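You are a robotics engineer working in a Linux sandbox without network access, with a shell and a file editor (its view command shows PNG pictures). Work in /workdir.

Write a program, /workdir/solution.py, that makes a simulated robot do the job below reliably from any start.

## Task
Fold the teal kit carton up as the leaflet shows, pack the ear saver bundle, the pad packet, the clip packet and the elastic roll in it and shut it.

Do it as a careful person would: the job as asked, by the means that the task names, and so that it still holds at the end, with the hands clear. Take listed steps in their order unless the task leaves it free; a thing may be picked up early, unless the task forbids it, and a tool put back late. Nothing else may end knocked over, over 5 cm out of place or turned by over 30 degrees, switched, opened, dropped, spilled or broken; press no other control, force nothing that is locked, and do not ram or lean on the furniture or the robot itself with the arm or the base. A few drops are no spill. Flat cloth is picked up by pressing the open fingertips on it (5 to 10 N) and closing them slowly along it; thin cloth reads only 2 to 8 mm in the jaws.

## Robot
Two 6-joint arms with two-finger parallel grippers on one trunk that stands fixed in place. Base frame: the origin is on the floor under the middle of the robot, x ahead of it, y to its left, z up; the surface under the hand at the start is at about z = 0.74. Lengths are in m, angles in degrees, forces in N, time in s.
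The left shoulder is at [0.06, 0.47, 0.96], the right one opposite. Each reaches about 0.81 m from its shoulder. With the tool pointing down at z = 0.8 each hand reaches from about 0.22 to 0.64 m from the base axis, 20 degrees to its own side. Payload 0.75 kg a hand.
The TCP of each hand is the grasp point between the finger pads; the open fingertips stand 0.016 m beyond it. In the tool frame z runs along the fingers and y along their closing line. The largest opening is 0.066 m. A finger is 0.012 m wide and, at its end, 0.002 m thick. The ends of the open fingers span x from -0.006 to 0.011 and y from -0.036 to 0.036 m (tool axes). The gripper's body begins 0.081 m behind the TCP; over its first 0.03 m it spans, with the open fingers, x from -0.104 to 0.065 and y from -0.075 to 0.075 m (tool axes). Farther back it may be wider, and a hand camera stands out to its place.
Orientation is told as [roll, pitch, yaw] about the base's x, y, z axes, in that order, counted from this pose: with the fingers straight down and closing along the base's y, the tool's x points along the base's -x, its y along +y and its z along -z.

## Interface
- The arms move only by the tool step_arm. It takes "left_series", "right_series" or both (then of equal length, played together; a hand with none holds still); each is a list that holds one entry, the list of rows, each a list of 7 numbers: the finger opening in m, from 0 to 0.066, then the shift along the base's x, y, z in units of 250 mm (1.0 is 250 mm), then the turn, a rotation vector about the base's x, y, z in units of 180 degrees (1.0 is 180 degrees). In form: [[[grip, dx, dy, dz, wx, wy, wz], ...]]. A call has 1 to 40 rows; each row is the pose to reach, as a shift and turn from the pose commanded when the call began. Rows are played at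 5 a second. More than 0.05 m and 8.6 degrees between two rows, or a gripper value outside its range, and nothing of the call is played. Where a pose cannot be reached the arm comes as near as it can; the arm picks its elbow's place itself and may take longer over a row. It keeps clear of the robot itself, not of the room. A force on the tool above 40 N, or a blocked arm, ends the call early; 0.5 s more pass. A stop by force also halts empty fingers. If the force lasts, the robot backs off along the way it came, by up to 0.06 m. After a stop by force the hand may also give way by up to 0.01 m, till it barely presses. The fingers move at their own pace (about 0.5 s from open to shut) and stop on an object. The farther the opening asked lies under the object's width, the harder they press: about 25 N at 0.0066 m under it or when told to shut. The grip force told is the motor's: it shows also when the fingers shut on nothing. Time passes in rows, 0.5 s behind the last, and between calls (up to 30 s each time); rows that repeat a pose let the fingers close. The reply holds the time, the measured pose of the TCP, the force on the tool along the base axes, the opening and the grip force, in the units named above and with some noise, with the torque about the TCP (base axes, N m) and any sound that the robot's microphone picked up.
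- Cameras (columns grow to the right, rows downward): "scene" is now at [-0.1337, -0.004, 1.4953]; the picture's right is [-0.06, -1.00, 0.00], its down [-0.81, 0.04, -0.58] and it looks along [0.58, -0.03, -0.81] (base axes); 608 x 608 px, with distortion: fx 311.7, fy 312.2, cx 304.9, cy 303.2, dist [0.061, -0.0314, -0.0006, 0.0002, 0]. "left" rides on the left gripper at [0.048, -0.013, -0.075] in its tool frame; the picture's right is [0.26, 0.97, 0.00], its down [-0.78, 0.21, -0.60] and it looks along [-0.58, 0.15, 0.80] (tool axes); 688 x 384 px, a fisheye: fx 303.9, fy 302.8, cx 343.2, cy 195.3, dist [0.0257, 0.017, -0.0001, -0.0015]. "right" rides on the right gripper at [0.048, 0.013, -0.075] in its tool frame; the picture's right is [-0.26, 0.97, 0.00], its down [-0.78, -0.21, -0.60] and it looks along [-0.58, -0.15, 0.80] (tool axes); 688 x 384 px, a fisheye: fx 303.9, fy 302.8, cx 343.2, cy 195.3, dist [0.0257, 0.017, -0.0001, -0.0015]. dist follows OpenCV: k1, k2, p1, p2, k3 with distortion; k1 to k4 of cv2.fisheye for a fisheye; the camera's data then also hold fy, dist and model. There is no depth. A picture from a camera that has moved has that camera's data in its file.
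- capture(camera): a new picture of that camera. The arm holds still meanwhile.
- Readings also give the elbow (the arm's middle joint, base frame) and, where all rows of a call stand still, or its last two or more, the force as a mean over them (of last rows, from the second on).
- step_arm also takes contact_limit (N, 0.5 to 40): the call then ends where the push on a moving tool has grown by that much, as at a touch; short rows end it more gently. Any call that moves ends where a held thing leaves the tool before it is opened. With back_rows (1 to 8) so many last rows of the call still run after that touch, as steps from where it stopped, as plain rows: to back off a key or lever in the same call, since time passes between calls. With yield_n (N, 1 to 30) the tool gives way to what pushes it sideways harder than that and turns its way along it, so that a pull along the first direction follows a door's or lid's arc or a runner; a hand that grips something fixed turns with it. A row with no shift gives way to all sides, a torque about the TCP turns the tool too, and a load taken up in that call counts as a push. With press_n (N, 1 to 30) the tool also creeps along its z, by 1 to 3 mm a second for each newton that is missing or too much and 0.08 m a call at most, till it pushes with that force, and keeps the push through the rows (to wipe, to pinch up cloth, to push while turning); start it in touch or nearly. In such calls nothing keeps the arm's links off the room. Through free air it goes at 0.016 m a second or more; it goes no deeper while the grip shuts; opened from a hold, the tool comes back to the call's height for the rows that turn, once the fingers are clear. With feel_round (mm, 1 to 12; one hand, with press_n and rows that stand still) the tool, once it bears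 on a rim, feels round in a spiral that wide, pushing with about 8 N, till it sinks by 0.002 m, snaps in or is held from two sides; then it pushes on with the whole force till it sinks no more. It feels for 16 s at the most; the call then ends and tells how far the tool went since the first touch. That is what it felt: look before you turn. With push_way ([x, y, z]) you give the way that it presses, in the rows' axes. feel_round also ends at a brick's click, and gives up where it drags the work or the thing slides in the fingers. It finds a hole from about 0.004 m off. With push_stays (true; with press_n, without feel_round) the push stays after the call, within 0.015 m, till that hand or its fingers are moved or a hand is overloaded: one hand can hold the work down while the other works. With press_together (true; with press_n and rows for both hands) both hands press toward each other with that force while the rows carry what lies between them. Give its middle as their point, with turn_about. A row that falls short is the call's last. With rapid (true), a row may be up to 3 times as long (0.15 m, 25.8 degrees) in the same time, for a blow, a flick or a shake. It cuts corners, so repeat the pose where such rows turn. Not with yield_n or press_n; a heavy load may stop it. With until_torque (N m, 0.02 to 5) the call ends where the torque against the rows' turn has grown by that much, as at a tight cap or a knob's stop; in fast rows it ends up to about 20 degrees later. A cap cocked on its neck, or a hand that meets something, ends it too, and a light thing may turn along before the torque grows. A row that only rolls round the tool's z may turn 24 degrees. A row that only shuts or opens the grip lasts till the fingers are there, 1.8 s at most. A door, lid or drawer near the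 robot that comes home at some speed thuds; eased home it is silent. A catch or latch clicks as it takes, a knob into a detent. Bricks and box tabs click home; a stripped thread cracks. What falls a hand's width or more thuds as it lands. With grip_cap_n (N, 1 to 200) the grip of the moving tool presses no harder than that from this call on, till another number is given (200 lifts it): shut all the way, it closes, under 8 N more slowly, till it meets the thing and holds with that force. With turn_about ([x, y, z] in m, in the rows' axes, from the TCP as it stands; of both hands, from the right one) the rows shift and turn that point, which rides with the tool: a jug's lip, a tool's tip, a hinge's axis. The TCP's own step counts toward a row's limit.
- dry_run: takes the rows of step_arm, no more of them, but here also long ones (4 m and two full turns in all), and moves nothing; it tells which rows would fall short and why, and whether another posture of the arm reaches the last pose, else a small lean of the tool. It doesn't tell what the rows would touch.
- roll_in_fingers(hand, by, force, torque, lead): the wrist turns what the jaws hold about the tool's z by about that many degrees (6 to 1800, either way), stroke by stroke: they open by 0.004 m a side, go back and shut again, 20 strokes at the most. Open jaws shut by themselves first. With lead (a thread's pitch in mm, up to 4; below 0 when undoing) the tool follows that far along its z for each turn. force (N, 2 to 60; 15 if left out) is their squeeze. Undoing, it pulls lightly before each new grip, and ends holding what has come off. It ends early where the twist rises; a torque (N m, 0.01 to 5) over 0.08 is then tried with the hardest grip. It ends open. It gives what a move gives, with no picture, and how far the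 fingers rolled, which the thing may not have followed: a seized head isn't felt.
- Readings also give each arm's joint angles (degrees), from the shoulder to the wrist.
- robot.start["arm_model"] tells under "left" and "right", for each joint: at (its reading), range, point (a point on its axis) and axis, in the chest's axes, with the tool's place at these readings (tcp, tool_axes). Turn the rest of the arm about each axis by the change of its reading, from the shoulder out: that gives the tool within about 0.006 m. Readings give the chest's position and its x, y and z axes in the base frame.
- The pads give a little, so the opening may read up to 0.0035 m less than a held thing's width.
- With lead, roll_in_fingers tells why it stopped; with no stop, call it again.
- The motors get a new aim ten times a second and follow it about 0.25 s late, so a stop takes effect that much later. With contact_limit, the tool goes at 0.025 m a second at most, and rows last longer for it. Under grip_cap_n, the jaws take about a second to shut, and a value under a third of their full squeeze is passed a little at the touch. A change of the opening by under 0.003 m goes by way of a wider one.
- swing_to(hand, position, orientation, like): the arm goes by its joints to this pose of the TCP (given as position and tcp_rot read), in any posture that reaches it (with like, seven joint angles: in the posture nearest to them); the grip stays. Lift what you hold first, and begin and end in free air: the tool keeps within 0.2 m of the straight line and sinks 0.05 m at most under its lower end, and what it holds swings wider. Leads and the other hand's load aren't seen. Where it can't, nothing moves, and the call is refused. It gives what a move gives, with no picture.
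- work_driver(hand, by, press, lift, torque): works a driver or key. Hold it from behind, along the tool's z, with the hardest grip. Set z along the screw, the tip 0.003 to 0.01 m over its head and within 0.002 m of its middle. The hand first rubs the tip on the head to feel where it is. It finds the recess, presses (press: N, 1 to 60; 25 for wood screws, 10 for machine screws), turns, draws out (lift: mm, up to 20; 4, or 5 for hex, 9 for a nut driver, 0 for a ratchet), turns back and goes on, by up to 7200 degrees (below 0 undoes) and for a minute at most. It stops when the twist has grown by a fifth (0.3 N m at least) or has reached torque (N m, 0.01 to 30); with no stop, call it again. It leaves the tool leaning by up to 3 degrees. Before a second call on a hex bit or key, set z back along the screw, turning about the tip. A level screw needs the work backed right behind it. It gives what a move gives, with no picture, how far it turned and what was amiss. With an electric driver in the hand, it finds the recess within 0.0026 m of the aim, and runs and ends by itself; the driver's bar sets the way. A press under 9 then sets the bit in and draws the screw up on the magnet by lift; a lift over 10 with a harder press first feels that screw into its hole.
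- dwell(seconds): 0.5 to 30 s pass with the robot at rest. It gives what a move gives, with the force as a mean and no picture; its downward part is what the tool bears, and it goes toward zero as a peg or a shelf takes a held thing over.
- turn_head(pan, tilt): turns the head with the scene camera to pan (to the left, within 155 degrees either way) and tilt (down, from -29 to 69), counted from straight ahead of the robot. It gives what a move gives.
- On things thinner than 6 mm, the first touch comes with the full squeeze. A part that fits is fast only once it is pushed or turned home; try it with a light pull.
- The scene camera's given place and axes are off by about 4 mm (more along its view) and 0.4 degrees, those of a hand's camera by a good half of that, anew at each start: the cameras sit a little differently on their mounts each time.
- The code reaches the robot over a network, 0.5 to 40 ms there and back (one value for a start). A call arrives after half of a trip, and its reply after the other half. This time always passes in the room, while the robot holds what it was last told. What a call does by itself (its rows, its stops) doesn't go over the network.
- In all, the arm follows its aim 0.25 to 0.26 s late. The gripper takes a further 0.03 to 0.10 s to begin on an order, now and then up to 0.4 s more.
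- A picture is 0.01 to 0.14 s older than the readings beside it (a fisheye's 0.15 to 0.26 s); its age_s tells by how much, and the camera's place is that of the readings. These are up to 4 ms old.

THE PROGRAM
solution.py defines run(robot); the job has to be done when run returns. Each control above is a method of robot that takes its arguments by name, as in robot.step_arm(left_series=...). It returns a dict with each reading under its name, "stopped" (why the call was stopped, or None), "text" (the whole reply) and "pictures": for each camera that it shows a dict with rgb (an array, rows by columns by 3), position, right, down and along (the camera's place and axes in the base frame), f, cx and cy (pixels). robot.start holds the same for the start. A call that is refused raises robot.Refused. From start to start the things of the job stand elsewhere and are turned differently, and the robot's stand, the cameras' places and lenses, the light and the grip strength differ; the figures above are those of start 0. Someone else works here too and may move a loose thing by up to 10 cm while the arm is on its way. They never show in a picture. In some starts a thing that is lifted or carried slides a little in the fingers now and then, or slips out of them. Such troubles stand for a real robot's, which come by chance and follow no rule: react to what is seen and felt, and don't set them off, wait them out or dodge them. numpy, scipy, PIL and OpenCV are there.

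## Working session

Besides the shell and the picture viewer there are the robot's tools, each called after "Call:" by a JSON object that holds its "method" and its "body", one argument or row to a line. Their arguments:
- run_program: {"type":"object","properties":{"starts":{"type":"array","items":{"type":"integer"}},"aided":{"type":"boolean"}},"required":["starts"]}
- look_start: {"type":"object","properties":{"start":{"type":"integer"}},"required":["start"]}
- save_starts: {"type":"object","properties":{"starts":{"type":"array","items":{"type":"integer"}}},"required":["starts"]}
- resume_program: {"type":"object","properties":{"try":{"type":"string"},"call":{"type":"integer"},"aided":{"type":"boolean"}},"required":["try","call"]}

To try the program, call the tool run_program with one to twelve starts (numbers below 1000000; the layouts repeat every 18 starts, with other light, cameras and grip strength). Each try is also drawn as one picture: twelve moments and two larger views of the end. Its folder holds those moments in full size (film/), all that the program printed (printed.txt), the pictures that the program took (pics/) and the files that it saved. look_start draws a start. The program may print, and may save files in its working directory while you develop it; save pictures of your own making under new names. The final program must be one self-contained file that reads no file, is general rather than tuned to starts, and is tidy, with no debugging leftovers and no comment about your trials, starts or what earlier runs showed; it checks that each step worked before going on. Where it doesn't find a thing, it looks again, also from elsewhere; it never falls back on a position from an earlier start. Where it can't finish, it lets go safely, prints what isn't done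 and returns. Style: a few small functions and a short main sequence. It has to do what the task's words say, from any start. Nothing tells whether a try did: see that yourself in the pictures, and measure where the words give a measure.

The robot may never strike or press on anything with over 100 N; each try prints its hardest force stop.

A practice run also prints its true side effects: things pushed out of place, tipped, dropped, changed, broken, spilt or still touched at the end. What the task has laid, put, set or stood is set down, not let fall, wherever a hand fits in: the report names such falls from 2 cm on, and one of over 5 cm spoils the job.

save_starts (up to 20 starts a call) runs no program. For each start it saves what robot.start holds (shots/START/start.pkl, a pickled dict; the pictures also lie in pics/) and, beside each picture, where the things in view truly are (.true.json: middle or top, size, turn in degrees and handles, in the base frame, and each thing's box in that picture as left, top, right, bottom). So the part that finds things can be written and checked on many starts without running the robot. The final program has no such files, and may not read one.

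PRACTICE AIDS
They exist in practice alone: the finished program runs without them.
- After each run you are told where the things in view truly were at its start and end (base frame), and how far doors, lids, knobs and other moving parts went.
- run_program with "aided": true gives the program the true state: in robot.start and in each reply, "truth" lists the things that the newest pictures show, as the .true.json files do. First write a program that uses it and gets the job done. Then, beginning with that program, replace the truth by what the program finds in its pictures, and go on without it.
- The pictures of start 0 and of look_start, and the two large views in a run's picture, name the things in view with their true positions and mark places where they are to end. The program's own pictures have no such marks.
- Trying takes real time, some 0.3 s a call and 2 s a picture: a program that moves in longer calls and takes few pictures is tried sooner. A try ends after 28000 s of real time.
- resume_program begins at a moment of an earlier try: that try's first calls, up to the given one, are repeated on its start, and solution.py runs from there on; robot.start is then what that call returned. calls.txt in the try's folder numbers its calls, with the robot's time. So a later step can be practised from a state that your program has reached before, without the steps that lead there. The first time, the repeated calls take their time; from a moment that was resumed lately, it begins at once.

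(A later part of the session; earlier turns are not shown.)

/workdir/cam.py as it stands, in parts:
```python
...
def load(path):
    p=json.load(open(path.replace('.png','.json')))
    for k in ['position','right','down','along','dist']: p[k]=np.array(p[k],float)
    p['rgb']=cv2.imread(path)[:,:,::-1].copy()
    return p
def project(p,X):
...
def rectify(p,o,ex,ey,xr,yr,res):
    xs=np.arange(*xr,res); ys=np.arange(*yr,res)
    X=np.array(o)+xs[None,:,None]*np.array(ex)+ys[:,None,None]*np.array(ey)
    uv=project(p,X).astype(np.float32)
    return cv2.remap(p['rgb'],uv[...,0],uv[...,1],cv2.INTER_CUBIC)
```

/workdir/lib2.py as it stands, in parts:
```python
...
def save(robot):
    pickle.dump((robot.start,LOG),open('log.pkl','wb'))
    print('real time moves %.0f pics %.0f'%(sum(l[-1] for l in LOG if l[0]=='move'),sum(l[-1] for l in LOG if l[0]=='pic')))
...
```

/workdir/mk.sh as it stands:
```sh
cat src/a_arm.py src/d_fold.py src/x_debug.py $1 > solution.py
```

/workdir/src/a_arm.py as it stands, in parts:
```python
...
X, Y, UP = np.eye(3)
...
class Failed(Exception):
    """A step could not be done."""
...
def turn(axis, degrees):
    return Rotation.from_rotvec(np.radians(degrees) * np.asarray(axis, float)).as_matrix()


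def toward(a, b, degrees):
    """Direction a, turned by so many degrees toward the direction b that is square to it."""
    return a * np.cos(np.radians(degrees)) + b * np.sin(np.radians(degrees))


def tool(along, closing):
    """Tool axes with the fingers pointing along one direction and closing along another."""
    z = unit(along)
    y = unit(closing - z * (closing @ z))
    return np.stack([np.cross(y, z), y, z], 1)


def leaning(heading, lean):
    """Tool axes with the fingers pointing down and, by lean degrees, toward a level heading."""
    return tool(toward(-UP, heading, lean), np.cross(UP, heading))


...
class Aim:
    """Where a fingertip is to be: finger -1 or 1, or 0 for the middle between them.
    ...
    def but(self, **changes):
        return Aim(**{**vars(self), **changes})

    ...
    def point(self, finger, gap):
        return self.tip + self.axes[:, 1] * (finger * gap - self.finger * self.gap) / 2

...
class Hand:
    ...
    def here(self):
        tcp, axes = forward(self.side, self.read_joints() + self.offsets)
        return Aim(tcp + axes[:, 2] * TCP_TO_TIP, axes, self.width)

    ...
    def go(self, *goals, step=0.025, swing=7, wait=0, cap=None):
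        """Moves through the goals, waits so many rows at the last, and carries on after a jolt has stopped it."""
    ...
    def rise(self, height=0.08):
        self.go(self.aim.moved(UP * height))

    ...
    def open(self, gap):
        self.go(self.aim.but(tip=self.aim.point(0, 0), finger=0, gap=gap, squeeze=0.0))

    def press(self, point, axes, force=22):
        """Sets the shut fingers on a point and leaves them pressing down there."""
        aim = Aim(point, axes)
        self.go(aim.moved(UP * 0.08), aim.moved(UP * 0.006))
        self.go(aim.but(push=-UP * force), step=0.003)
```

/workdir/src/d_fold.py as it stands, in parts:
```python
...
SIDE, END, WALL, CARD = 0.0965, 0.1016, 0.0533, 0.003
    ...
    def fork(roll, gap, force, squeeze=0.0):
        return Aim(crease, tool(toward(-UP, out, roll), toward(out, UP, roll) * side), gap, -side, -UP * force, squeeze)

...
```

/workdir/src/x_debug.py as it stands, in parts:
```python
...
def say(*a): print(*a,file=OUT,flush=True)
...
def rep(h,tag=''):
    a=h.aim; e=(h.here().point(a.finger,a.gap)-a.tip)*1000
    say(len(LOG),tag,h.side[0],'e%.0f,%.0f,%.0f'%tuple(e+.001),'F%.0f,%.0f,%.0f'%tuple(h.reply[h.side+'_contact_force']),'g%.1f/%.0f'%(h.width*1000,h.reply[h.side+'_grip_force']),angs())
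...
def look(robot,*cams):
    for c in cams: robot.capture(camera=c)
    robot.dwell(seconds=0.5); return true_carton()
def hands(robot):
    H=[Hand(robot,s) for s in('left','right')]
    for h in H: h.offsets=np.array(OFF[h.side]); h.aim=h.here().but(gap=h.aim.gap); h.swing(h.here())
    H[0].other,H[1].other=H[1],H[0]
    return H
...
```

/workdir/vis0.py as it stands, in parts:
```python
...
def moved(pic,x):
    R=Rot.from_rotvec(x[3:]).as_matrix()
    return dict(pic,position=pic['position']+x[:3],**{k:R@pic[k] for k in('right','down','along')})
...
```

```bash
cd /workdir; python3 - <<'E'
import pickle,numpy as np,glob
s,L=pickle.load(open('runs/035_start7/log.pkl','rb'))
K=set(L[4][2])
for i,(n,k,r) in enumerate(L,1):
    if n!='capture':
        print(i,n,{a:r[a] for a in set(r)-K},' '.join('%s=%.1f'%(''.join(w[0] for w in t['name'].split()[3:]),t['now']) for t in sorted(r['truth'],key=lambda t:t['name']) if 'now' in t))
print([t for t in L[12][2]['truth'] if 'inner' in t['name'] or 'top' in t['name'] or 'front wall' in t['name'] or t['name']=='teal kit carton'])
from PIL import Image
Image.open(sorted(glob.glob('runs/035_start7/pics/*_right.png'))[-1]).crop((400,0,688,384)).resize((576,768)).point(lambda v:255*(v/255)**0.5).save('pics/a.png')
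E
```

```text
1 swing_to {} bw=0.1 fw=5.9 iw=2.4 lbe=60.0 lfe=75.8 ls=79.7 rbe=69.7 rfe=74.3 rs=89.7 wt=2.9
2 swing_to {} bw=0.0 fw=5.8 iw=2.4 lbe=60.0 lfe=75.8 ls=79.7 rbe=69.7 rfe=74.3 rs=89.7 wt=2.9
4 dwell {} bw=0.0 fw=5.9 iw=2.4 lfe=75.8 ls=79.7 l=-0.0 rbe=69.7 rfe=74.3 rs=89.7 wt=2.9
5 step_arm {} bw=0.1 fw=5.7 iw=2.4 lfe=75.8 ls=79.7 l=-0.1 rbe=69.7 rfe=74.2 rs=89.6 wt=2.9
6 step_arm {"left joints allow a turn about the tool's z of": [170.0, -180.0]} bw=0.1 fw=84.1 iw=10.8 lfe=94.7 ls=80.1 l=-0.1 rbe=69.7 rfe=91.9 rs=81.7 wt=61.7
7 step_arm {"left joints allow a turn about the tool's z of": [210.0, -140.0]} bw=0.1 fw=87.2 iw=11.9 lfe=89.4 ls=89.0 l=-0.1 rbe=69.7 rfe=90.5 rs=88.9 wt=89.7
8 step_arm {"left joints allow a turn about the tool's z of": [250.0, -100.0]} bw=0.1 fw=88.1 iw=31.8 lfe=90.0 ls=90.1 l=-0.1 rbe=69.7 rfe=90.0 rs=90.1 wt=97.0
9 step_arm {"left joints allow a turn about the tool's z of": [250.0, -100.0]} bw=0.1 fw=88.6 iw=53.2 lfe=89.5 ls=90.1 l=-0.1 rbe=69.7 rfe=89.5 rs=90.1 wt=97.0
10 step_arm {"left joints allow a turn about the tool's z of": [250.0, -100.0]} bw=0.1 fw=88.9 iw=63.0 lfe=89.6 ls=90.1 l=-0.1 rbe=69.7 rfe=89.6 rs=90.1 wt=96.8
11 step_arm {"left joints allow a turn about the tool's z of": [250.0, -100.0]} bw=0.2 fw=88.8 iw=77.9 lfe=89.5 ls=90.1 l=-0.2 rbe=69.6 rfe=89.5 rs=90.1 wt=86.4
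12 step_arm {"left joints allow a turn about the tool's z of": [250.0, -100.0]} bw=0.1 fw=89.1 iw=96.9 lfe=89.6 ls=90.1 l=-0.1 rbe=69.6 rfe=89.6 rs=90.1 wt=74.3
13 step_arm {"left joints allow a turn about the tool's z of": [250.0, -100.0]} bw=0.1 fw=89.3 iw=99.5 lfe=89.6 ls=90.1 l=-0.1 rbe=69.6 rfe=89.6 rs=90.1 wt=72.9
15 step_arm {"left joints allow a turn about the tool's z of": [250.0, -100.0]} bw=0.1 fw=89.2 iw=99.8 lfe=89.6 ls=90.1 l=-0.1 rbe=69.6 rfe=89.6 rs=90.1 wt=72.6
16 step_arm {"left joints allow a turn about the tool's z of": [240.0, -100.0]} bw=0.1 fw=50.9 iw=55.2 lfe=87.3 ls=90.0 l=-0.1 rbe=69.6 rfe=87.3 rs=90.0 wt=54.8
[{'name': 'teal kit carton', 'centre': [0.373, -0.128, 0.741], 'size': [0.193, 0.203, 0.003], 'yaw': -178.0, 'tilt': 0, 'foot_top_z': [0.74, 0.743]}, {'name': 'teal kit carton inner wall', 'centre': [0.369, -0.036, 0.771], 'handles': [[0.369, -0.039, 0.753]], 'moves': 'turns', 'axis': [1.0, 0.04, 0.0], 'pivot': [0.369, -0.032, 0.797], 'now': 99.5, 'shut_open': [90.0, 0.0]}, {'name': 'teal kit carton front wall', 'centre': [0.369, -0.026, 0.768], 'moves': 'turns', 'axis': [1.0, 0.04, 0.0], 'pivot': [0.369, -0.027, 0.741], 'now': 89.3, 'shut_open': [90.0, 0.0]}, {'name': 'teal kit carton wall top', 'centre': [0.369, -0.029, 0.796], 'moves': 'turns', 'axis': [1.0, 0.04, 0.0], 'pivot': [0.369, -0.026, 0.794], 'now': 72.9, 'shut_open': [90.0, 0.0]}]
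```

View /workdir/pics/a.png

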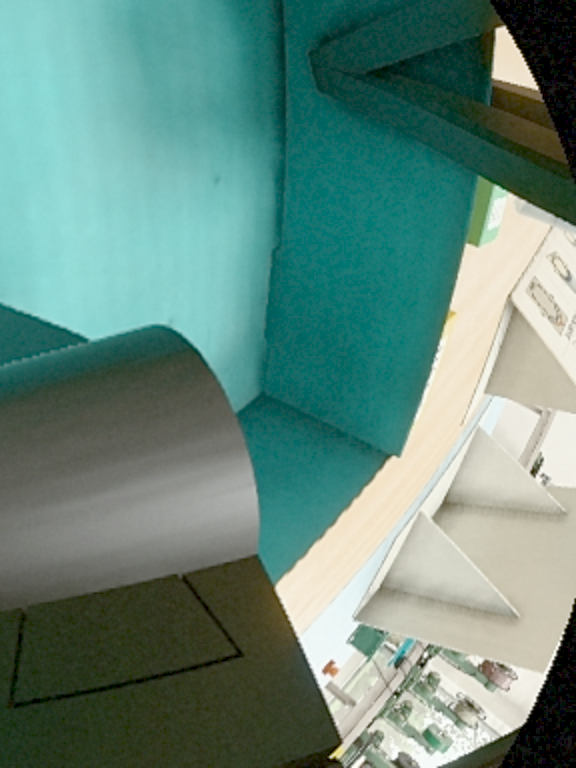

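```bash
cd /workdir && cat > m2.py <<'E'
def main(robot):
    left,right=hands(robot)
    carton=c=look(robot,'right')
    out, crease = -carton.axes[:, 1], carton.at(0.01, -END, 0)
    right.go(right.aim.but(push=-UP*25)); rep(right)
    def at(ahead, height, lean, gap, pitch=0, down=0, inward=0, sq=0):
        axes = tool(toward(-UP, -out, lean), toward(out, -UP, lean)) @ turn(Y, -pitch)
        return Aim(crease + (out * ahead + UP * height) / 1000, axes, gap / 1000, -1, push=-UP*down-out*inward, squeeze=sq/1000)
    for ks in ([(-17, 15, 0, 24, 15), (-17, 7, 0, 24, 15)], [(-9, 7, 0, 10, 15, 0, 0, 10)], [(-9, 7, 4, 10, 15, 0, 0, 10)], [(-17, 7, 0, 24, 15)], [(-9, 7, 0, 10, 15, 0, 0, 10)], [(-9, 7, 0, 10, 15, 0, -10, 10)]):
        left.go(*[at(*k) for k in ks], step=0.008, swing=4, cap=200, wait=3)
        rep(left, str(ks[-1][:3]))
    left.robot.capture(camera='right')
    left.go(at(-20,10,0,40,15))
    left.rise()
    rep(left, 'free')
E
sh mk.sh m2.py
```

```text
(no output)
```

Call:
{"method": "resume_program", "body": {
  "try": "035_start7",
  "call": 122,
  "aided": true
}}

```text
start 7: the program ran to its end; ended at 290 s after 14 calls; force stops 0; side effects: kit box is still touched; picture: runs/036_start7/film.png
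truly, at the start (base frame, m): teal kit carton middle [0.392, -0.112, 0.741], turned 157.0 degrees; ear saver bundle middle [0.268, 0.258, 0.75], turned 41.0 degrees; teal kit carton inside top [0.392, -0.113, 0.743], turned 157.0 degrees; pad packet middle [0.545, 0.148, 0.751], turned -6.0 degrees; clip packet middle [0.456, 0.219, 0.751], turned -101.0 degrees; elastic roll middle [0.308, 0.144, 0.75], turned 180.0 degrees; teal kit carton right side middle [0.279, -0.064, 0.741], turned to 0.0 degrees (shut 90.0, open 0.0); teal kit carton right front ear middle [0.329, 0.054, 0.741], turned to -0.0 degrees (shut 90.0, open 0.0); shield visor middle [0.499, 0.49, 0.82], turned -93.0 degrees; wide pad middle [0.245, 0.38, 0.749], turned -85.0 degrees; teal kit carton front wall middle [0.442, 0.006, 0.741], turned to -0.0 degrees (shut 90.0, open 0.0); chin guard middle [0.391, 0.49, 0.747], turned -88.0 degrees; teal kit carton right back ear middle [0.229, -0.182, 0.741], turned to 0.0 degrees (shut 90.0, open 0.0); teal kit carton wall top middle [0.454, 0.034, 0.741], turned to -0.0 degrees (shut 90.0, open 0.0); wide pad middle [0.245, 0.45, 0.749], turned -88.0 degrees; teal kit carton inner wall middle [0.465, 0.061, 0.741], turned to 0.0 degrees (shut 90.0, open 0.0)
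truly, at the end (base frame, m): teal kit carton middle [0.373, -0.13, 0.741], turned -178.0 degrees; ear saver bundle middle [0.268, 0.258, 0.75], turned 41.0 degrees; teal kit carton inside top [0.373, -0.132, 0.743], turned -178.0 degrees; pad packet middle [0.545, 0.148, 0.751], turned -6.0 degrees; clip packet middle [0.456, 0.219, 0.751], turned -101.0 degrees; elastic roll middle [0.308, 0.144, 0.75], turned 180.0 degrees; teal kit carton wall top middle [0.369, -0.032, 0.796], turned to 69.5 degrees (shut 90.0, open 0.0); teal kit carton inner wall middle [0.37, -0.035, 0.771], turned to 109.0 degrees (shut 90.0, open 0.0); teal kit carton front wall middle [0.369, -0.028, 0.768], turned to 89.8 degrees (shut 90.0, open 0.0); teal kit carton back wall middle [0.378, -0.258, 0.741], turned to 0.1 degrees (shut 90.0, open 0.0); teal kit carton right front ear middle [0.302, -0.034, 0.768], turned to 89.6 degrees (shut 90.0, open 0.0); teal kit carton right back ear middle [0.308, -0.241, 0.768], turned to 69.6 degrees (shut 90.0, open 0.0); teal kit carton left back ear middle [0.448, -0.24, 0.768], turned to 59.9 degrees (shut 90.0, open 0.0); teal kit carton left side middle [0.469, -0.127, 0.768], turned to 90.1 degrees (shut 90.0, open 0.0); teal kit carton right side middle [0.277, -0.133, 0.768], turned to 90.1 degrees (shut 90.0, open 0.0); teal kit carton left front ear middle [0.437, -0.029, 0.768], turned to 89.6 degrees (shut 90.0, open 0.0)
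truly, parts that move: teal kit carton right side turns from 90 (shut) to 0 (open) degrees: 0 at the start, 0 to 90.1 on the way, 90.1 at the end; teal kit carton right front ear turns from 90 (shut) to 0 (open) degrees: -0 at the start, -0 to 91.9 on the way, 89.6 at the end; teal kit carton front wall turns from 90 (shut) to 0 (open) degrees: -0 at the start, -0 to 90.1 on the way, 89.8 at the end; teal kit carton right back ear turns from 90 (shut) to 0 (open) degrees: 0 at the start, 0 to 69.7 on the way, 69.6 at the end; teal kit carton wall top turns from 90 (shut) to 0 (open) degrees: -0 at the start, -0 to 97 on the way, 69.5 at the end; teal kit carton inner wall turns from 90 (shut) to 0 (open) degrees: 0 at the start, 0 to 110.2 on the way, 109 at the end; teal kit carton back wall turns from 90 (shut) to 0 (open) degrees: 0.1 at the start, 0 to 0.2 on the way, 0.1 at the end; teal kit carton left back ear turns from 90 (shut) to 0 (open) degrees: 60 at the start, 59.9 to 60 on the way, 59.9 at the end
```

```bash
cd /workdir; cat $(ls -d runs/*|tail -1)/out.txt
```

```text
5  r e1,-1,0 F0,2,18 g0.0/23 iw=110 fw=90 wt=70 rfe=90 lfe=90 rbe=70 lbe=60 ls=90 rs=90 C373,-129,741/182/0
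6 (-17, 7, 0) l e-1,0,-0 F4,-9,-1 g24.2/0 
7 (-9, 7, 0) l e-1,0,-0 F-11,21,-0 g8.2/29 C373,-130,742/182/0
8 (-9, 7, 4) l e-1,-0,-0 F6,-14,-0 g8.6/29 C373,-130,741/182/0
9 (-17, 7, 0) l e-0,-0,2 F-3,6,-1 g23.5/0 
10 (-9, 7, 0) l e1,-0,2 F-1,2,-0 g8.2/29 
11 (-9, 7, 0) l e0,0,2 F10,-34,-1 g8.2/29 
14 free l e0,-0,-0 F-5,11,-3 g40.3/0 
```

```bash
cd /workdir; cat > lg.py <<'E'
import pickle,sys,glob
d=sorted(glob.glob('runs/*'))[-1] if len(sys.argv)<2 or sys.argv[1]=='-' else glob.glob('runs/'+sys.argv[1]+'*')[0]
a,b=(int(sys.argv[2]),int(sys.argv[3])) if len(sys.argv)>3 else (1,999)
s,L=pickle.load(open(d+'/log.pkl','rb'))
for i,(n,k,r) in enumerate(L,1):
    if n!='capture' and a<=i<=b:
        print(i,n,r['clock'],{a:r[a] for a in r if not a.startswith(('left','right','chest','head','clock','text','truth','pictures','stop'))},' '.join('%s=%.1f'%(''.join(w[0] for w in t['name'].split()[3:]),t['now']) for t in sorted(r.get('truth',[]),key=lambda t:t['name']) if 'now' in t))
E
python3 lg.py - 1 7
```

```text
1 swing_to 271.4 {} bw=0.1 fw=90.1 iw=110.2 lbe=59.9 lfe=89.7 ls=90.1 rbe=69.6 rfe=89.7 rs=90.1 wt=69.9
2 swing_to 272.2 {} bw=0.0 fw=90.0 iw=110.0 lbe=59.9 lfe=89.6 ls=90.1 rbe=69.6 rfe=89.6 rs=90.1 wt=70.1
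4 dwell 273.3 {} bw=0.0 fw=90.0 iw=110.0 lbe=59.9 lfe=89.6 ls=90.1 rbe=69.6 rfe=89.6 rs=90.1 wt=70.1
5 step_arm 275.4 {} bw=0.1 fw=90.0 iw=110.1 lbe=59.9 lfe=89.6 ls=90.1 rbe=69.6 rfe=89.6 rs=90.1 wt=70.0
6 step_arm 277.6 {} bw=0.1 fw=89.8 iw=109.1 lbe=59.9 lfe=89.6 ls=90.1 rbe=69.6 rfe=89.6 rs=90.1 wt=69.5
7 step_arm 279.3 {} bw=0.1 fw=90.0 iw=109.8 lbe=59.9 lfe=89.6 ls=90.1 rbe=69.6 rfe=89.6 rs=90.1 wt=70.3
```

```bash
cd /workdir && cat > m2.py <<'E'
class Fork:
    """The open hand over a crease: the inner fingertip pins the card down, the outer one works the panel."""
    def __init__(self, hand, crease, out, width, sign):
        self.hand, self.out, self.width, self.sign = hand, out, width, sign
        self.pin = crease - out * 0.006
    def aim(self, roll, gap, force, squeeze=0.0):
        axes = tool(toward(-UP, self.out, roll), toward(self.out, UP, roll) * self.sign)
        return Aim(self.pin.copy(), axes, gap, -self.sign, -UP * force, squeeze)
    def height(self, finger):
        return self.hand.here().point(finger * self.sign, self.width + 0.006)[2]

def rock_up(fork, extra=-0.8, pinch=18, press=24):
    hand, aim, gap = fork.hand, fork.aim, fork.width + 0.006
    wide = gap + 0.006
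    hand.go(aim(-7, wide, 0).moved(UP * 0.075), aim(-7, wide, 0).moved(UP * 0.011))
    hand.go(aim(-7, wide, 10), step=0.002)
    table = fork.height(1)
    hand.go(aim(1, wide, 20), swing=3)
    fork.pin[2] = fork.height(-1)
    level = np.degrees((table - fork.pin[2]) / gap)
    hand.go(aim(level + 1, wide, 20))
    level += 1 - np.degrees((fork.height(1) - table) / gap) + extra
    say('table %.4f card %.4f level %.1f' % (table, fork.pin[2], level))  # DEBUG
    for top in [level + 14] + [46] * 5:
        hand.go(aim(level, gap, 20, 0.066), cap=10, wait=2)
        gap = hand.width
        rep(hand, 'pinch %.1f' % ((fork.height(1) - table) * 1000))  # DEBUG
        fork.pin += fork.out * ((hand.here().point(-fork.sign, gap) - fork.pin) @ fork.out)
        if gap < 0.78 * fork.width:
            hand.go(aim(25, gap - 0.008, 18, 0.006), aim(46, 0.012, 14, 0.012), aim(46, 0.005, 14, 0.012), wait=6, cap=27)
            rep(hand, 'face')
            hand.go(aim(20, 0.006, 14), aim(0, 0.012, 14), aim(0, 0.024, 12), aim(0, 0.04, 8))
            rep(hand, 'rest')
            return
        wide = min(0.066, gap + 0.008)
        hand.go(*[aim(level + 1, gap, press, 0.006)] * 3, aim(top, gap, press - 3, 0.006), wait=2, cap=pinch, swing=5)
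        rep(hand, 'top')  # DEBUG
        hand.go(aim(top / 4, gap, 14, 0.006), *[aim(top / 4, wide, 14)] * 2, aim(level, wide, 20))
    raise Failed('a side wall would not come up')

def press_over(fork):
    hand, aim = fork.hand, fork.aim
    lifted = aim(0, 0.04, 0).moved(UP * 0.008)
    fork.pin -= fork.out * 0.032
    hand.go(lifted, lifted.but(gap=0.066), aim(0, 0.066, 0).moved(UP * 0.008))
    hand.go(aim(0, 0.066, 18), step=0.003)
    rep(hand, 'pinned')
    stages = [(0, 60), (0, 54), (7, 50), (20, 47), (33, 43), (46, 39), (46, 33), (46, 27), (46, 21), (46, 16)]
    hand.go(*[aim(roll, gap / 1000, 18) for roll, gap in stages], aim(46, 0.014, 18, 0.014), wait=22, cap=27)
    rep(hand, 'over')
    hand.go(*[aim(roll, gap / 1000, 14) for roll, gap in stages[::-1]])
    hand.rise(0.07)
    rep(hand, 'rest')

def main(robot):
    left,right=hands(robot)
    c=look(robot,'right'); right.rise(0.09); right.go(Aim(c.at(-0.05,0.25,0.1),leaning(Y,0)))
    left.press(c.at(0.02,-0.097,0.058),leaning(c.axes[:,1],15),25); rep(left,'top pressed'); left.rise(0.05); rep(left)
    c=look(robot,'scene','right')
    f=Fork(right,c.at(-0.092,0.27,CARD),-c.axes[:,0],0.0448,-1)
    rock_up(f); press_over(f)
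E
sh mk.sh m2.py; python3 dry.py .373 -.13 182;  sed -n 1,22p vis0.py | cut -c1-400
```

```text
 24s pinch -0.4   r sh=41 el=88 fr=1 wp=66 wpmin=45 roll=83 z=81 xmin=419 !xmax=587 hh=178
 26s top          r sh=40 el=91 fr=1 wp=56 wpmin=37 roll=83 z=82 xmin=408 !xmax=584 hh=208
 30s pinch 0.0    r sh=41 el=89 fr=1 wp=58 wpmin=40 roll=84 z=80 xmin=412 !xmax=590 hh=210
 34s top          r sh=40 el=91 fr=163 wp=56 !wpmin=6 roll=83 z=30 xmin=344 !xmax=584 hh=203
 38s pinch 0.5    r sh=41 el=89 fr=156 wp=58 !wpmin=7 roll=84 z=43 xmin=350 !xmax=590 hh=203
 42s face         r sh=37 el=97 fr=164 wp=48 !wpmin=6 roll=85 z=18 xmin=330 !xmax=572 hh=204
 45s rest         r sh=36 el=97 fr=160 wp=46 !wpmin=5 roll=82 z=32 xmin=340 !xmax=573 hh=205
 49s pinned       r sh=37 el=93 fr=0 wp=49 wpmin=44 roll=83 z=89 xmin=414 !xmax=586 hh=205
 57s over         r sh=34 el=103 fr=163 wp=43 !wpmin=5 roll=86 z=22 xmin=306 xmax=551 hh=199
 62s rest         r sh=34 el=102 fr=163 wp=54 !wpmin=5 roll=86 z=22 xmin=307 xmax=551 hh=195
time 62
from lib1 import *
from cam import project
import cv2
from scipy import ndimage as ndi
from scipy.spatial import cKDTree
from scipy.optimize import least_squares
HALF=np.array([(36,-213),(38,-216),(69,-216),(71,-213),(91,-213),(94.2,-155),(96.7,-155),(96.7,-100),(100.6,-100),(100.6,-157.6),(138,-157.6),(148,-138),(148,-98.2),(149.8,-98.2),(149.8,98.2),(148,98.2),(148,138),(138,157.6),(100.6,157.6),(100.6,100),(96.6,100),(96.6,154.5),(92.8,154.5),(92.8,160.5),(103.7,164.2),(116,175),(126.5,190),(136.8,210.5),(136.8,322.5),(95,339),(91,346),(87,347.8),(75,39
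def outline(H=HALF): return np.vstack([H,H[::-1]*[-1,1]])
def samples(P,step=0.002):
    X=[];N=[];I=[]
    for i,(a,b) in enumerate(zip(P,np.roll(P,-1,0))):
        n=max(1,int(np.linalg.norm(b-a)/step)); t=(np.arange(n)+.5)/n; d=unit(b-a)
        X+=list(a+t[:,None]*(b-a)); N+=[[d[1],-d[0]]]*n; I+=[(i,x) for x in t]
    return np.array(X),np.array(N),np.array(I)
def edges(pic):
    im=cv2.GaussianBlur(pic['rgb'].astype(np.float32),(0,0),0.7)
    t=(im[...,1]+im[...,2])/2-im[...,0]; s=im.sum(2)
    m=(t/(s+30)>0.09)&(t>12)
    gx,gy=[ndi.gaussian_filter(t,1.2,order=o) for o in ((0,1),(1,0))]
    v,u=np.nonzero(m&~ndi.binary_erosion(m,border_value=1))
    n=-np.stack([gx[v,u],gy[v,u]],1); n/=np.linalg.norm(n,axis=1,keepdims=True)+1e-9
    k=np.arange(-4,4.01,0.5); P=np.stack([u,v],1)[:,None]+k[None,:,None]*n[:,None]
```

Call:
{"method": "resume_program", "body": {
  "try": "036_start7",
  "call": 136,
  "aided": true
}}

```text
start 7: the program ran to its end; ended at 354 s after 38 calls; force stops 2, the hardest at 49 N; side effects: none; picture: runs/037_start7/film.png
truly, at the start (base frame, m): teal kit carton middle [0.392, -0.112, 0.741], turned 157.0 degrees; ear saver bundle middle [0.268, 0.258, 0.75], turned 41.0 degrees; teal kit carton inside top [0.392, -0.113, 0.743], turned 157.0 degrees; pad packet middle [0.545, 0.148, 0.751], turned -6.0 degrees; clip packet middle [0.456, 0.219, 0.751], turned -101.0 degrees; elastic roll middle [0.308, 0.144, 0.75], turned 180.0 degrees; teal kit carton right side middle [0.279, -0.064, 0.741], turned to 0.0 degrees (shut 90.0, open 0.0); teal kit carton right front ear middle [0.329, 0.054, 0.741], turned to -0.0 degrees (shut 90.0, open 0.0); shield visor middle [0.499, 0.49, 0.82], turned -93.0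 degrees; wide pad middle [0.245, 0.38, 0.749], turned -85.0 degrees; teal kit carton front wall middle [0.442, 0.006, 0.741], turned to -0.0 degrees (shut 90.0, open 0.0); chin guard middle [0.391, 0.49, 0.747], turned -88.0 degrees; teal kit carton right back ear middle [0.229, -0.182, 0.741], turned to 0.0 degrees (shut 90.0, open 0.0); teal kit carton wall top middle [0.454, 0.034, 0.741], turned to -0.0 degrees (shut 90.0, open 0.0); wide pad middle [0.245, 0.45, 0.749], turned -88.0 degrees; teal kit carton inner wall middle [0.465, 0.061, 0.741], turned to 0.0 degrees (shut 90.0, open 0.0)
truly, at the end (base frame, m): teal kit carton middle [0.368, -0.116, 0.742], turned 172.0 degrees; ear saver bundle middle [0.268, 0.258, 0.75], turned 41.0 degrees; teal kit carton inside top [0.368, -0.117, 0.743], turned 172.0 degrees; pad packet middle [0.545, 0.148, 0.751], turned -6.0 degrees; clip packet middle [0.456, 0.219, 0.751], turned -101.0 degrees; elastic roll middle [0.308, 0.144, 0.75], turned 180.0 degrees; teal kit carton wall top middle [0.382, -0.018, 0.796], turned to 69.9 degrees (shut 90.0, open 0.0); teal kit carton inner wall middle [0.381, -0.023, 0.771], turned to 106.0 degrees (shut 90.0, open 0.0); teal kit carton left lid wing middle [0.445, -0.384, 0.744], turned to 5.8 degrees (shut 90.0, open 0.0); teal kit carton front wall middle [0.382, -0.015, 0.768], turned to 89.6 degrees (shut 90.0, open 0.0); teal kit carton right front ear middle [0.315, -0.009, 0.768], turned to 89.6 degrees (shut 90.0, open 0.0); teal kit carton left front ear middle [0.448, -0.027, 0.768], turned to 89.6 degrees (shut 90.0, open 0.0); teal kit carton right side middle [0.273, -0.102, 0.768], turned to 90.0 degrees (shut 90.0, open 0.0); teal kit carton lid middle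 [0.334, -0.365, 0.741], turned to 0.0 degrees (shut 90.0, open 0.0); teal kit carton left side middle [0.464, -0.129, 0.768], turned to 90.0 degrees (shut 90.0, open 0.0); teal kit carton left back ear middle [0.423, -0.237, 0.768], turned to 59.9 degrees (shut 90.0, open 0.0)
truly, parts that move: teal kit carton right side turns from 90 (shut) to 0 (open) degrees: 0 at the start, 0 to 90.1 on the way, 90 at the end; teal kit carton right front ear turns from 90 (shut) to 0 (open) degrees: -0 at the start, -0 to 89.7 on the way, 89.6 at the end; teal kit carton front wall turns from 90 (shut) to 0 (open) degrees: -0 at the start, -0 to 90.1 on the way, 89.6 at the end; teal kit carton right back ear turns from 90 (shut) to 0 (open) degrees: 0 at the start, 0 to 69.6 on the way, 69.6 at the end; teal kit carton wall top turns from 90 (shut) to 0 (open) degrees: -0 at the start, -0 to 72.9 on the way, 69.9 at the end; teal kit carton inner wall turns from 90 (shut) to 0 (open) degrees: 0 at the start, 0 to 110.2 on the way, 106 at the end; teal kit carton back wall turns from 90 (shut) to 0 (open) degrees: 0.1 at the start, -0.1 to 0.1 on the way, -0 at the end; teal kit carton left back ear turns from 90 (shut) to 0 (open) degrees: 59.9 at the start, 59.9 to 59.9 on the way, 59.9 at the end
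```

```bash
cd /workdir; cat $(ls -d runs/*|tail -1)/out.txt
```

```text
8 top pressed l e-2,2,-0 F8,-13,21 g0.0/22 wt=70 iw=108 fw=90 rfe=90 rs=90 ls=90 lbe=60 C373,-130,742/182/0
9  l e-0,1,-0 F-7,10,-4 g0.0/22 C373,-130,741/182/0
table 0.7402 card 0.7429 level -3.4
17 pinch -0.2 r e-0,1,-0 F1,-0,13 g54.7/8 C373,-130,742/182/0
18 top r e-5,-1,-1 F-1,-0,15 g47.5/0 C371,-130,742/182/0
20 pinch -0.3 r e-2,-1,0 F1,1,16 g47.5/8 C370,-130,742/181/0
SHORT 17 ["row 11 (row 11: the arm can't take that pose from this posture; short by 0.014 m and 4.0 degrees)"]
21 top r e-5,-1,-2 F10,-3,3 g39.6/0 llw=7 C368,-130,742/181/0
SHORT 12 ["row 1 (row 1: the arm can't take that pose from this posture; short by 0.013 m and 5.0 degrees)"]
23 pinch 18.8 r e-18,-0,-7 F-1,-1,2 g15.1/0 C366,-128,742/180/0
SHORT 17 ["row 1 (row 1: the arm can't take that pose from this posture; short by 0.008 m and 6.0 degrees)"]
24 face r e3,2,2 F1,0,0 g0.0/21 C366,-128,741/180/0
SHORT 11 ["row 1 (row 1: the arm can't take that pose from this posture; short by 0.01 m and 5.0 degrees)"]
25 rest r e-14,0,-6 F-0,-1,0 g6.0/0 C367,-128,742/180/0
STOP 6 stopped in row 6 (right hand): the force on the tool passed its limit at 43 N (t
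SHORT 5 ["row 1 (row 1: the arm can't take that pose from this posture; short by 0.011 m and 7.0 degrees)"]
31 pinned r e-4,3,1 F-6,0,3 g65.5/0 llw=4 C366,-116,742/172/0
STOP 38 stopped in row 11 (right hand): the force on the tool passed its limit at 49 N (
36 over r e-7,-2,-4 F-4,0,12 g0.0/20 llw=6 iw=106 C370,-116,742/173/0
SHORT 15 ["row 9 (row 9: the arm can't take that pose from this posture; short by 0.013 m and 9.0 degrees)"]
38 rest r e-0,-2,2 F2,-0,1 g60.0/0 C368,-116,742/172/0
```

```bash
cd /workdir; python3 lg.py - 4 38 | cut -c1-120 | awk 'NR%3==1'; cat cam.py | head -40; ls runs/00*/pics/*.png runs/01*/pics/*.png | grep -v 000_ | grep -v scene | tr '\n' ' ' | sed 's/runs\///g; s/pics\///g' | cut -c1-1500
```

```text
4 dwell 292.3 {} bw=0.0 fw=89.8 iw=108.9 lbe=59.9 ls=90.1 l=-0.1 rbe=69.6 rfe=89.6 rs=90.1 wt=69.5
7 step_arm 301.9 {} fw=89.8 iw=108.8 lbe=59.9 llw=0.2 ls=90.1 l=-0.0 lf=0.0 rfe=89.6 rs=90.1 wt=69.6
12 dwell 307.3 {} bw=0.0 fw=89.8 iw=108.5 lbe=59.9 llw=0.2 l=-0.0 lf=0.0 rfe=89.6 rs=90.1 wt=69.8
15 step_arm 313.1 {} fw=89.8 iw=108.5 lbe=59.9 llw=0.2 ls=90.0 l=0.0 lf=0.1 rfe=89.6 rs=90.1 wt=69.7
18 step_arm 318.9 {} bw=-0.0 fw=89.8 iw=108.1 lbe=59.9 llw=0.2 l=0.0 lf=0.1 rfe=89.6 rs=90.1 wt=69.7
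21 step_arm 325.6 {} bw=-0.1 fw=89.7 iw=107.6 lbe=59.9 llw=7.0 l=0.0 lf=0.2 rfe=89.6 rs=90.0 wt=69.8
24 step_arm 328.6 {} bw=0.0 fw=89.7 iw=107.4 lbe=59.9 llw=7.0 l=-0.0 lf=0.2 rfe=89.6 rs=90.0 wt=69.8
27 step_arm 333.6 {} fw=89.7 iw=107.1 lbe=59.9 llw=1.4 ls=90.0 l=0.1 lf=0.2 rfe=89.6 rs=90.0 wt=69.8
30 step_arm 336.2 {} fw=89.7 iw=107.0 lbe=59.9 llw=3.4 ls=90.0 l=0.1 lf=0.2 rfe=89.6 rs=90.0 wt=69.8
33 swing_to 340.5 {} fw=89.7 iw=106.8 lbe=59.9 llw=6.0 ls=90.0 l=0.0 lf=0.2 rfe=89.6 rs=90.0 wt=69.8
36 step_arm 349.3 {} bw=-0.0 fw=89.6 iw=106.2 lbe=59.9 llw=5.5 l=0.0 lf=0.2 rfe=89.6 rs=90.0 wt=69.9
import numpy as np,cv2,json
def load(path):
    p=json.load(open(path.replace('.png','.json')))
    for k in ['position','right','down','along','dist']: p[k]=np.array(p[k],float)
    p['rgb']=cv2.imread(path)[:,:,::-1].copy()
    return p
def project(p,X):
    X=np.asarray(X,float); d=X-p['position']
    x,y,z=d@p['right'],d@p['down'],d@p['along']
    k=p['dist']
    if p['model']=='fisheye':
        r=np.hypot(x,y)+1e-12; t=np.arctan2(r,z)
        td=t*(1+k[0]*t**2+k[1]*t**4+k[2]*t**6+k[3]*t**8)
        u,v=x/r*td,y/r*td
    else:
        a,b=x/z,y/z; r2=a*a+b*b; s=1+k[0]*r2+k[1]*r2**2+k[4]*r2**3
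        u=a*s+2*k[2]*a*b+k[3]*(r2+2*a*a); v=b*s+k[2]*(r2+2*b*b)+2*k[3]*a*b
    return np.stack([p['cx']+p['f']*u,p['cy']+p['fy']*v],-1)
def rectify(p,o,ex,ey,xr,yr,res):
    xs=np.arange(*xr,res); ys=np.arange(*yr,res)
    X=np.array(o)+xs[None,:,None]*np.array(ex)+ys[:,None,None]*np.array(ey)
    uv=project(p,X).astype(np.float32)
    return cv2.remap(p['rgb'],uv[...,0],uv[...,1],cv2.INTER_CUBIC)
003_start3/002_right.png 004_start3/002_right.png 004_start3/004_right.png 004_start3/006_right.png 004_start3/009_right.png 004_start3/011_right.png 004_start3/013_right.png 004_start3/015_right.png 004_start3/018_right.png 004_start3/020_right.png 004_start3/022_right.png 005_start7/050_left.png 005_start7/052_left.png 005_start7/054_left.png 005_start7/057_left.png 005_start7/059_left.png 005_start7/062_left.png 005_start7/064_left.png 005_start7/066_left.png 005_start7/069_left.png 005_start7/071_left.png 005_start7/072_right.png 006_start10/017_right.png 006_start10/024_right.png 006_start10/030_right.png 006_start10/035_right.png 006_start10/039_right.png 006_start10/048_right.png 007_start7/005_right.png 007_start7/008_right.png 007_start7/010_right.png 007_start7/012_right.png 007_start7/015_right.png 007_start7/017_right.png 007_start7/020_right.png 007_start7/022_right.png 007_start7/025_right.png 007_start7/027_right.png 007_start7/030_right.png 007_start7/032_right.png 007_start7/034_right.png 007_start7/037_right.png 007_start7/041_left.png 007_start7/043_left.png 007_start7/046_left.png 007_start7/048_left.png 007_start7/051_left.png 007_start7/053_left.png 007_start7/055_left.png 007_start7/058_left.png 007_start7/060_left.png 007_start7/062_left.png 007_start7/065_left.png 007_start7/067_left.png 007_start7/070_left.png 007_start7/072_left.png 009_start7/009_right.png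 009_start7/017_right.png 009_start7/028_right.png 009_start7/033_right.png 011_start7/012_rig
```

```bash
cd /workdir; python3 - <<'E'
from cam import *
import glob
from PIL import Image
c,s=np.cos(np.radians(157)),np.sin(np.radians(157))
o=np.array([0.392,-0.112,0.743]); ex=np.array([c,s,0]); ey=np.array([-s,c,0])
L=[]
for f in glob.glob('runs/007_start7/pics/*.png')+glob.glob('runs/005_start7/pics/*.png'):
    if 'scene' in f: continue
    p=load(f)
    for sx in(-1,1):
        X=o+ex*0.054*sx-ey*0.095; uv=project(p,X)
        if 30<uv[0]<660 and 20<uv[1]<200: L.append((np.linalg.norm(X-p['position']),f,sx))
L.sort(); print([(round(a,3),b[-14:],c) for a,b,c in L[:6]])
ims=[]
for d,f,sx in L[:4]:
    im=rectify(load(f),o,ex,ey,(0.054*sx-0.06,0.054*sx+0.06),(-0.13,-0.06),0.0002).astype(float)
    im=np.clip((im-im.mean((0,1)))*3+128,0,255); ims.append(im[:350,:600])
Image.fromarray(np.vstack([np.hstack(ims[:2]),np.hstack(ims[2:])]).astype('uint8')).save('pics/a.png')
E
```

```text
[(np.float64(0.145), '/010_right.png', 1), (np.float64(0.165), 's/067_left.png', 1), (np.float64(0.177), 's/070_left.png', 1), (np.float64(0.177), 's/046_left.png', 1), (np.float64(0.179), 's/072_left.png', 1), (np.float64(0.204), 's/053_left.png', 1)]
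```

View /workdir/pics/a.png

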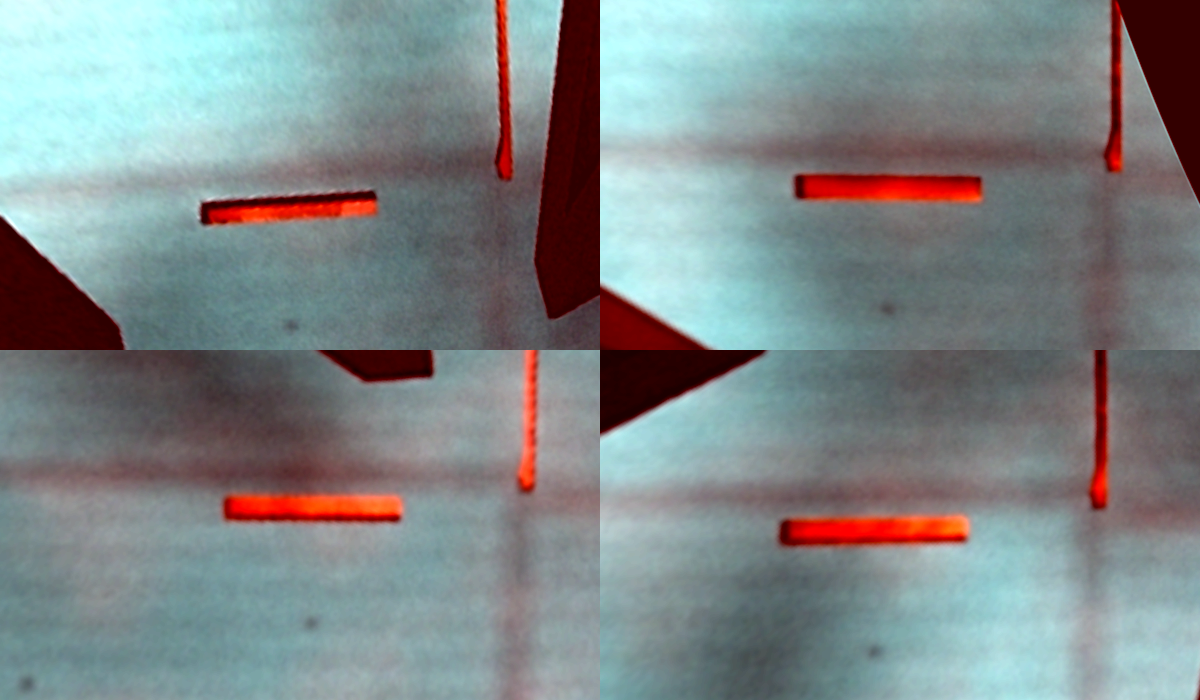

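```bash
cd /workdir && python3 - <<'E'
s=open('m2.py').read()
s=s[:s.index('def main')]
s=s.replace("""        hand.go(*[aim(level + 1, gap, press, 0.006)] * 3, aim(top, gap, press - 3, 0.006), wait=2, cap=pinch, swing=5)
""","""        hand.go(aim(level + 2.5, gap, press, 0.006)); rep(hand, 'lifted')
        hand.go(aim(level + 2.5, gap, press, 0.006), cap=pinch); rep(hand, 'harder')
        if top < 20:
            for a in (5, 8, 11): hand.go(aim(level + a, gap, press, 0.006)); rep(hand, str(a))
        hand.go(aim(top, gap, press - 3, 0.006), wait=2, swing=5)
""").replace("pinch=18","pinch=16")
s+='''def main(robot):
    left,right=hands(robot); left.aim=left.aim.but(squeeze=0.02)
    carton=c=look(robot,'right')
    out, crease = -carton.axes[:, 1], carton.at(0.045, -END, 0)
    def at(ahead, height, lean, gap, pitch=0, sq=0):
        axes = tool(toward(-UP, -out, lean), toward(out, -UP, lean)) @ turn(Y, -pitch)
        return Aim(crease + (out * ahead + UP * height) / 1000, axes, gap / 1000, -1, squeeze=sq/1000)
    left.open(0.025); left.go(at(-17,7,0,25,15)); left.go(at(-8.3,7,0,9.8,15,10),wait=3,cap=27); rep(left,'pinch')
    right.rise(0.07); rep(right,'up')
    right.press(c.at(-0.06,-0.0955,0.058),leaning(-c.axes[:,1],35),12); rep(right,'top pressed')
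    right.go(right.aim.but(push=-UP*24)); rep(right,'top pressed'); right.rise(0.05)
    right.go(Aim(c.at(-0.0,0.25,0.1),leaning(Y,0))); left.open(0.03); left.rise(); rep(left,'free')
    c=look(robot,'scene','right')
    f=Fork(right,c.at(0,0.3478,CARD),c.axes[:,1],0.0435,-1)
    rock_up(f); press_over(f)
'''
open('m2.py','w').write(s)
E
sh mk.sh m2.py; python3 dry.py .373 -.13 182 -v | grep -v -e lifted -e harder -e pinch.[-0] | cut -c1-110 | awk 'NR<8 || NR>13'
```

```text
  8s pinch        l sh=54 el=62 fr=16 wp=71 wpmin=53 roll=77 z=73 xmin=233 xmax=404 hh=167
  8s pinch        r sh=9 el=118 fr=0 wp=71 wpmin=71 roll=35 z=300 xmin=999 xmax=404 hh=450
 10s up           r sh=11 el=107 fr=0 wp=85 wpmin=76 roll=35 z=323 xmin=999 xmax=404 hh=178
 16s top pressed  r sh=41 el=81 fr=44 wp=80 wpmin=41 roll=83 z=91 xmin=403 xmax=508 !hh=7
 17s top pressed  r sh=41 el=84 fr=44 wp=41 wpmin=41 roll=83 z=91 xmin=403 xmax=508 !hh=7
 26s free         l sh=54 el=60 fr=16 wp=69 wpmin=59 roll=77 z=73 xmin=233 xmax=401 hh=170
 26s free         r sh=40 el=82 fr=43 wp=50 wpmin=42 roll=81 z=101 xmin=413 xmax=508 !hh=8
 64s rest         r sh=33 el=121 fr=49 wp=53 wpmin=31 roll=59 z=32 xmin=317 xmax=491 hh=201
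 67s pinned       r sh=22 el=125 fr=0 wp=33 wpmin=31 roll=10 z=89 xmin=319 xmax=491 hh=305
 76s over         r sh=37 el=117 fr=48 wp=62 wpmin=31 roll=63 z=22 xmin=315 xmax=490 hh=159
 81s rest         r sh=36 el=117 fr=48 wp=62 wpmin=31 roll=62 z=22 xmin=315 xmax=490 hh=160
time 81
```

```bash
cd /workdir && sed -i 's/c.at(-0.06,-0.0955,0.058),leaning(-c.axes\[:,1\],35)/c.at(-0.07,-0.0955,0.058),leaning(toward(-c.axes[:,1],c.axes[:,0],25),35)/' m2.py && sh mk.sh m2.py; python3 dry.py .373 -.13 182
```

```text
time 82
```

Call:
{"method": "resume_program", "body": {
  "try": "036_start7",
  "call": 132,
  "aided": true
}}

```text
start 7: the program ran to its end; ended at 397 s after 61 calls; force stops 0; side effects: none; picture: runs/038_start7/film.png
truly, at the start (base frame, m): teal kit carton middle [0.392, -0.112, 0.741], turned 157.0 degrees; ear saver bundle middle [0.268, 0.258, 0.75], turned 41.0 degrees; teal kit carton inside top [0.392, -0.113, 0.743], turned 157.0 degrees; pad packet middle [0.545, 0.148, 0.751], turned -6.0 degrees; clip packet middle [0.456, 0.219, 0.751], turned -101.0 degrees; elastic roll middle [0.308, 0.144, 0.75], turned 180.0 degrees; teal kit carton right side middle [0.279, -0.064, 0.741], turned to 0.0 degrees (shut 90.0, open 0.0); teal kit carton right front ear middle [0.329, 0.054, 0.741], turned to -0.0 degrees (shut 90.0, open 0.0); shield visor middle [0.499, 0.49, 0.82], turned -93.0 degrees; wide pad middle [0.245, 0.38, 0.749], turned -85.0 degrees; teal kit carton front wall middle [0.442, 0.006, 0.741], turned to -0.0 degrees (shut 90.0, open 0.0); chin guard middle [0.391, 0.49, 0.747], turned -88.0 degrees; teal kit carton right back ear middle [0.229, -0.182, 0.741], turned to 0.0 degrees (shut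 90.0, open 0.0); teal kit carton wall top middle [0.454, 0.034, 0.741], turned to -0.0 degrees (shut 90.0, open 0.0); wide pad middle [0.245, 0.45, 0.749], turned -88.0 degrees; teal kit carton inner wall middle [0.465, 0.061, 0.741], turned to 0.0 degrees (shut 90.0, open 0.0)
truly, at the end (base frame, m): teal kit carton middle [0.37, -0.135, 0.742], turned -179.0 degrees; ear saver bundle middle [0.268, 0.258, 0.75], turned 41.0 degrees; teal kit carton inside top [0.37, -0.137, 0.743], turned -179.0 degrees; pad packet middle [0.545, 0.148, 0.751], turned -6.0 degrees; clip packet middle [0.456, 0.219, 0.751], turned -101.0 degrees; elastic roll middle [0.308, 0.144, 0.75], turned 180.0 degrees; teal kit carton lid flap middle [0.377, -0.481, 0.764], turned to 94.6 degrees (shut 90.0, open 0.0); teal kit carton inner wall middle [0.368, -0.027, 0.794], turned to 63.9 degrees (shut 90.0, open 0.0); teal kit carton right front ear middle [0.301, -0.037, 0.768], turned to 87.1 degrees (shut 90.0, open 0.0); teal kit carton wall top middle [0.368, 0.0, 0.785], turned to 53.8 degrees (shut 90.0, open 0.0); teal kit carton front wall middle [0.368, -0.017, 0.762], turned to 49.8 degrees (shut 90.0, open 0.0); teal kit carton lid middle [0.375, -0.387, 0.741], turned to 0.1 degrees (shut 90.0, open 0.0); teal kit carton right side middle [0.274, -0.137, 0.768], turned to 89.9 degrees (shut 90.0, open 0.0); teal kit carton left lid wing middle [0.488, -0.388, 0.742], turned to 0.2 degrees (shut 90.0, open 0.0); teal kit carton right lid wing middle [0.262, -0.392, 0.742], turned to 0.3 degrees (shut 90.0, open 0.0); teal kit carton left side middle [0.467, -0.133, 0.768], turned to 89.5 degrees (shut 90.0, open 0.0)
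truly, parts that move: teal kit carton right side turns from 90 (shut) to 0 (open) degrees: 0 at the start, 0 to 90.1 on the way, 89.9 at the end; teal kit carton right front ear turns from 90 (shut) to 0 (open) degrees: -0 at the start, -0 to 89.7 on the way, 87.1 at the end; teal kit carton front wall turns from 90 (shut) to 0 (open) degrees: -0 at the start, -0 to 90.1 on the way, 49.8 at the end; teal kit carton right back ear turns from 90 (shut) to 0 (open) degrees: 0 at the start, 0 to 69.6 on the way, 69.4 at the end; teal kit carton wall top turns from 90 (shut) to 0 (open) degrees: -0 at the start, -0 to 72.9 on the way, 53.8 at the end; teal kit carton inner wall turns from 90 (shut) to 0 (open) degrees: 0 at the start, 0 to 110.2 on the way, 63.9 at the end; teal kit carton back wall turns from 90 (shut) to 0 (open) degrees: 0.1 at the start, -0.5 to 1.2 on the way, -0 at the end; teal kit carton left back ear turns from 90 (shut) to 0 (open) degrees: 59.9 at the start, 59.7 to 59.9 on the way, 59.7 at the end
```

```bash
cd /workdir; cat $(ls -d runs/*|tail -1)/out.txt
```

```text
7 pinch l e-0,-1,-1 F-1,1,1 g8.4/29 rfe=90 fw=90 iw=110 wt=70 rbe=69 lbe=60 ls=90 rs=90 lfe=90 C373,-131,742/182/0
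8 up r e-1,-0,-1 F4,3,-3 g0.0/23 
10 top pressed r e-1,-4,-3 F-13,-10,2 g0.0/22 
11 top pressed r e-8,-12,-27 F-5,-3,4 g0.0/23 
15 free l e-1,-0,-2 F4,-10,-3 g30.0/1 iw=88 fw=88 wt=69 l=2 C370,-118,797/182/11
table 0.7401 card 0.7428 level -3.8
23 pinch -0.5 r e-0,-1,0 F6,-3,14 g41.5/2 wt=59 iw=70 fw=82 l=5 C371,-118,767/181/10
24 lifted r e-1,0,-0 F5,-1,17 g41.3/8 lf=3 C371,-118,766/181/10
25 harder r e-1,0,-0 F5,-1,17 g41.0/17 
26 5 r e-0,-1,0 F3,-4,16 g39.4/12 lf=5 C371,-118,765/181/10
27 8 r e-0,-1,0 F3,-2,16 g39.1/12 lf=8 
28 11 r e-0,-1,1 F1,-2,17 g39.1/12 lf=11 iw=69 
29 top r e-1,-1,-0 F8,1,13 g34.6/0 lf=0 wt=58 fw=80 C371,-119,764/181/10
31 pinch -0.2 r e-1,-6,-0 F1,-8,14 g46.3/9 wt=54 iw=65 fw=75 C372,-125,759/181/8
32 lifted r e-1,-0,-0 F1,-1,16 g46.3/8 lf=2 C372,-125,760/181/8
33 harder r e-1,-0,-0 F0,-1,18 g45.8/17 
34 top r e0,-2,0 F-6,-6,20 g42.0/8 lf=49 
36 pinch -0.3 r e-2,-4,0 F1,-5,14 g43.9/8 lf=20 rfe=87 fw=51 l=-0 C371,-132,741/181/0
37 lifted r e-2,-0,-0 F-0,-0,16 g43.7/8 lf=22 C371,-132,742/181/0
38 harder r e-2,-1,-0 F-1,-1,17 g41.3/9 C371,-131,742/181/0
39 top r e-1,-1,0 F-5,-5,19 g37.9/0 lf=70 C371,-130,742/181/0
41 pinch -0.4 r e-1,1,0 F1,2,15 g35.0/2 lf=35 C371,-131,742/181/0
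42 lifted r e-1,2,-0 F0,3,19 g29.5/4 lf=44 C371,-132,742/181/0
43 harder r e-1,2,-0 F-0,3,18 g29.5/4 C371,-132,741/181/0
STOP 14 stopped in row 5 (right hand): the held thing left the tool; the commanded pose 
STOP 14 stopped in row 10 (right hand): the held thing left the tool; the commanded pose
52 top r e1,2,-0 F-3,-4,18 g28.8/0 lf=90 
54 pinch -0.4 r e-2,5,0 F4,4,19 g21.1/5 lf=56 C371,-134,742/181/0
55 face r e-1,-4,0 F-1,-8,14 g2.2/23 lf=129 C372,-140,742/181/0
56 rest r e-2,3,-0 F-2,4,6 g40.8/1 lf=70 C371,-135,741/181/0
58 pinned r e-4,0,-1 F-2,0,14 g65.8/0 C371,-135,742/181/0
59 over r e-2,-5,-0 F-4,-7,17 g8.4/19 lf=162 C372,-138,742/181/0
61 rest r e-1,0,0 F-3,-0,-2 g60.2/0 lf=95 fw=50 C370,-135,742/181/0
```

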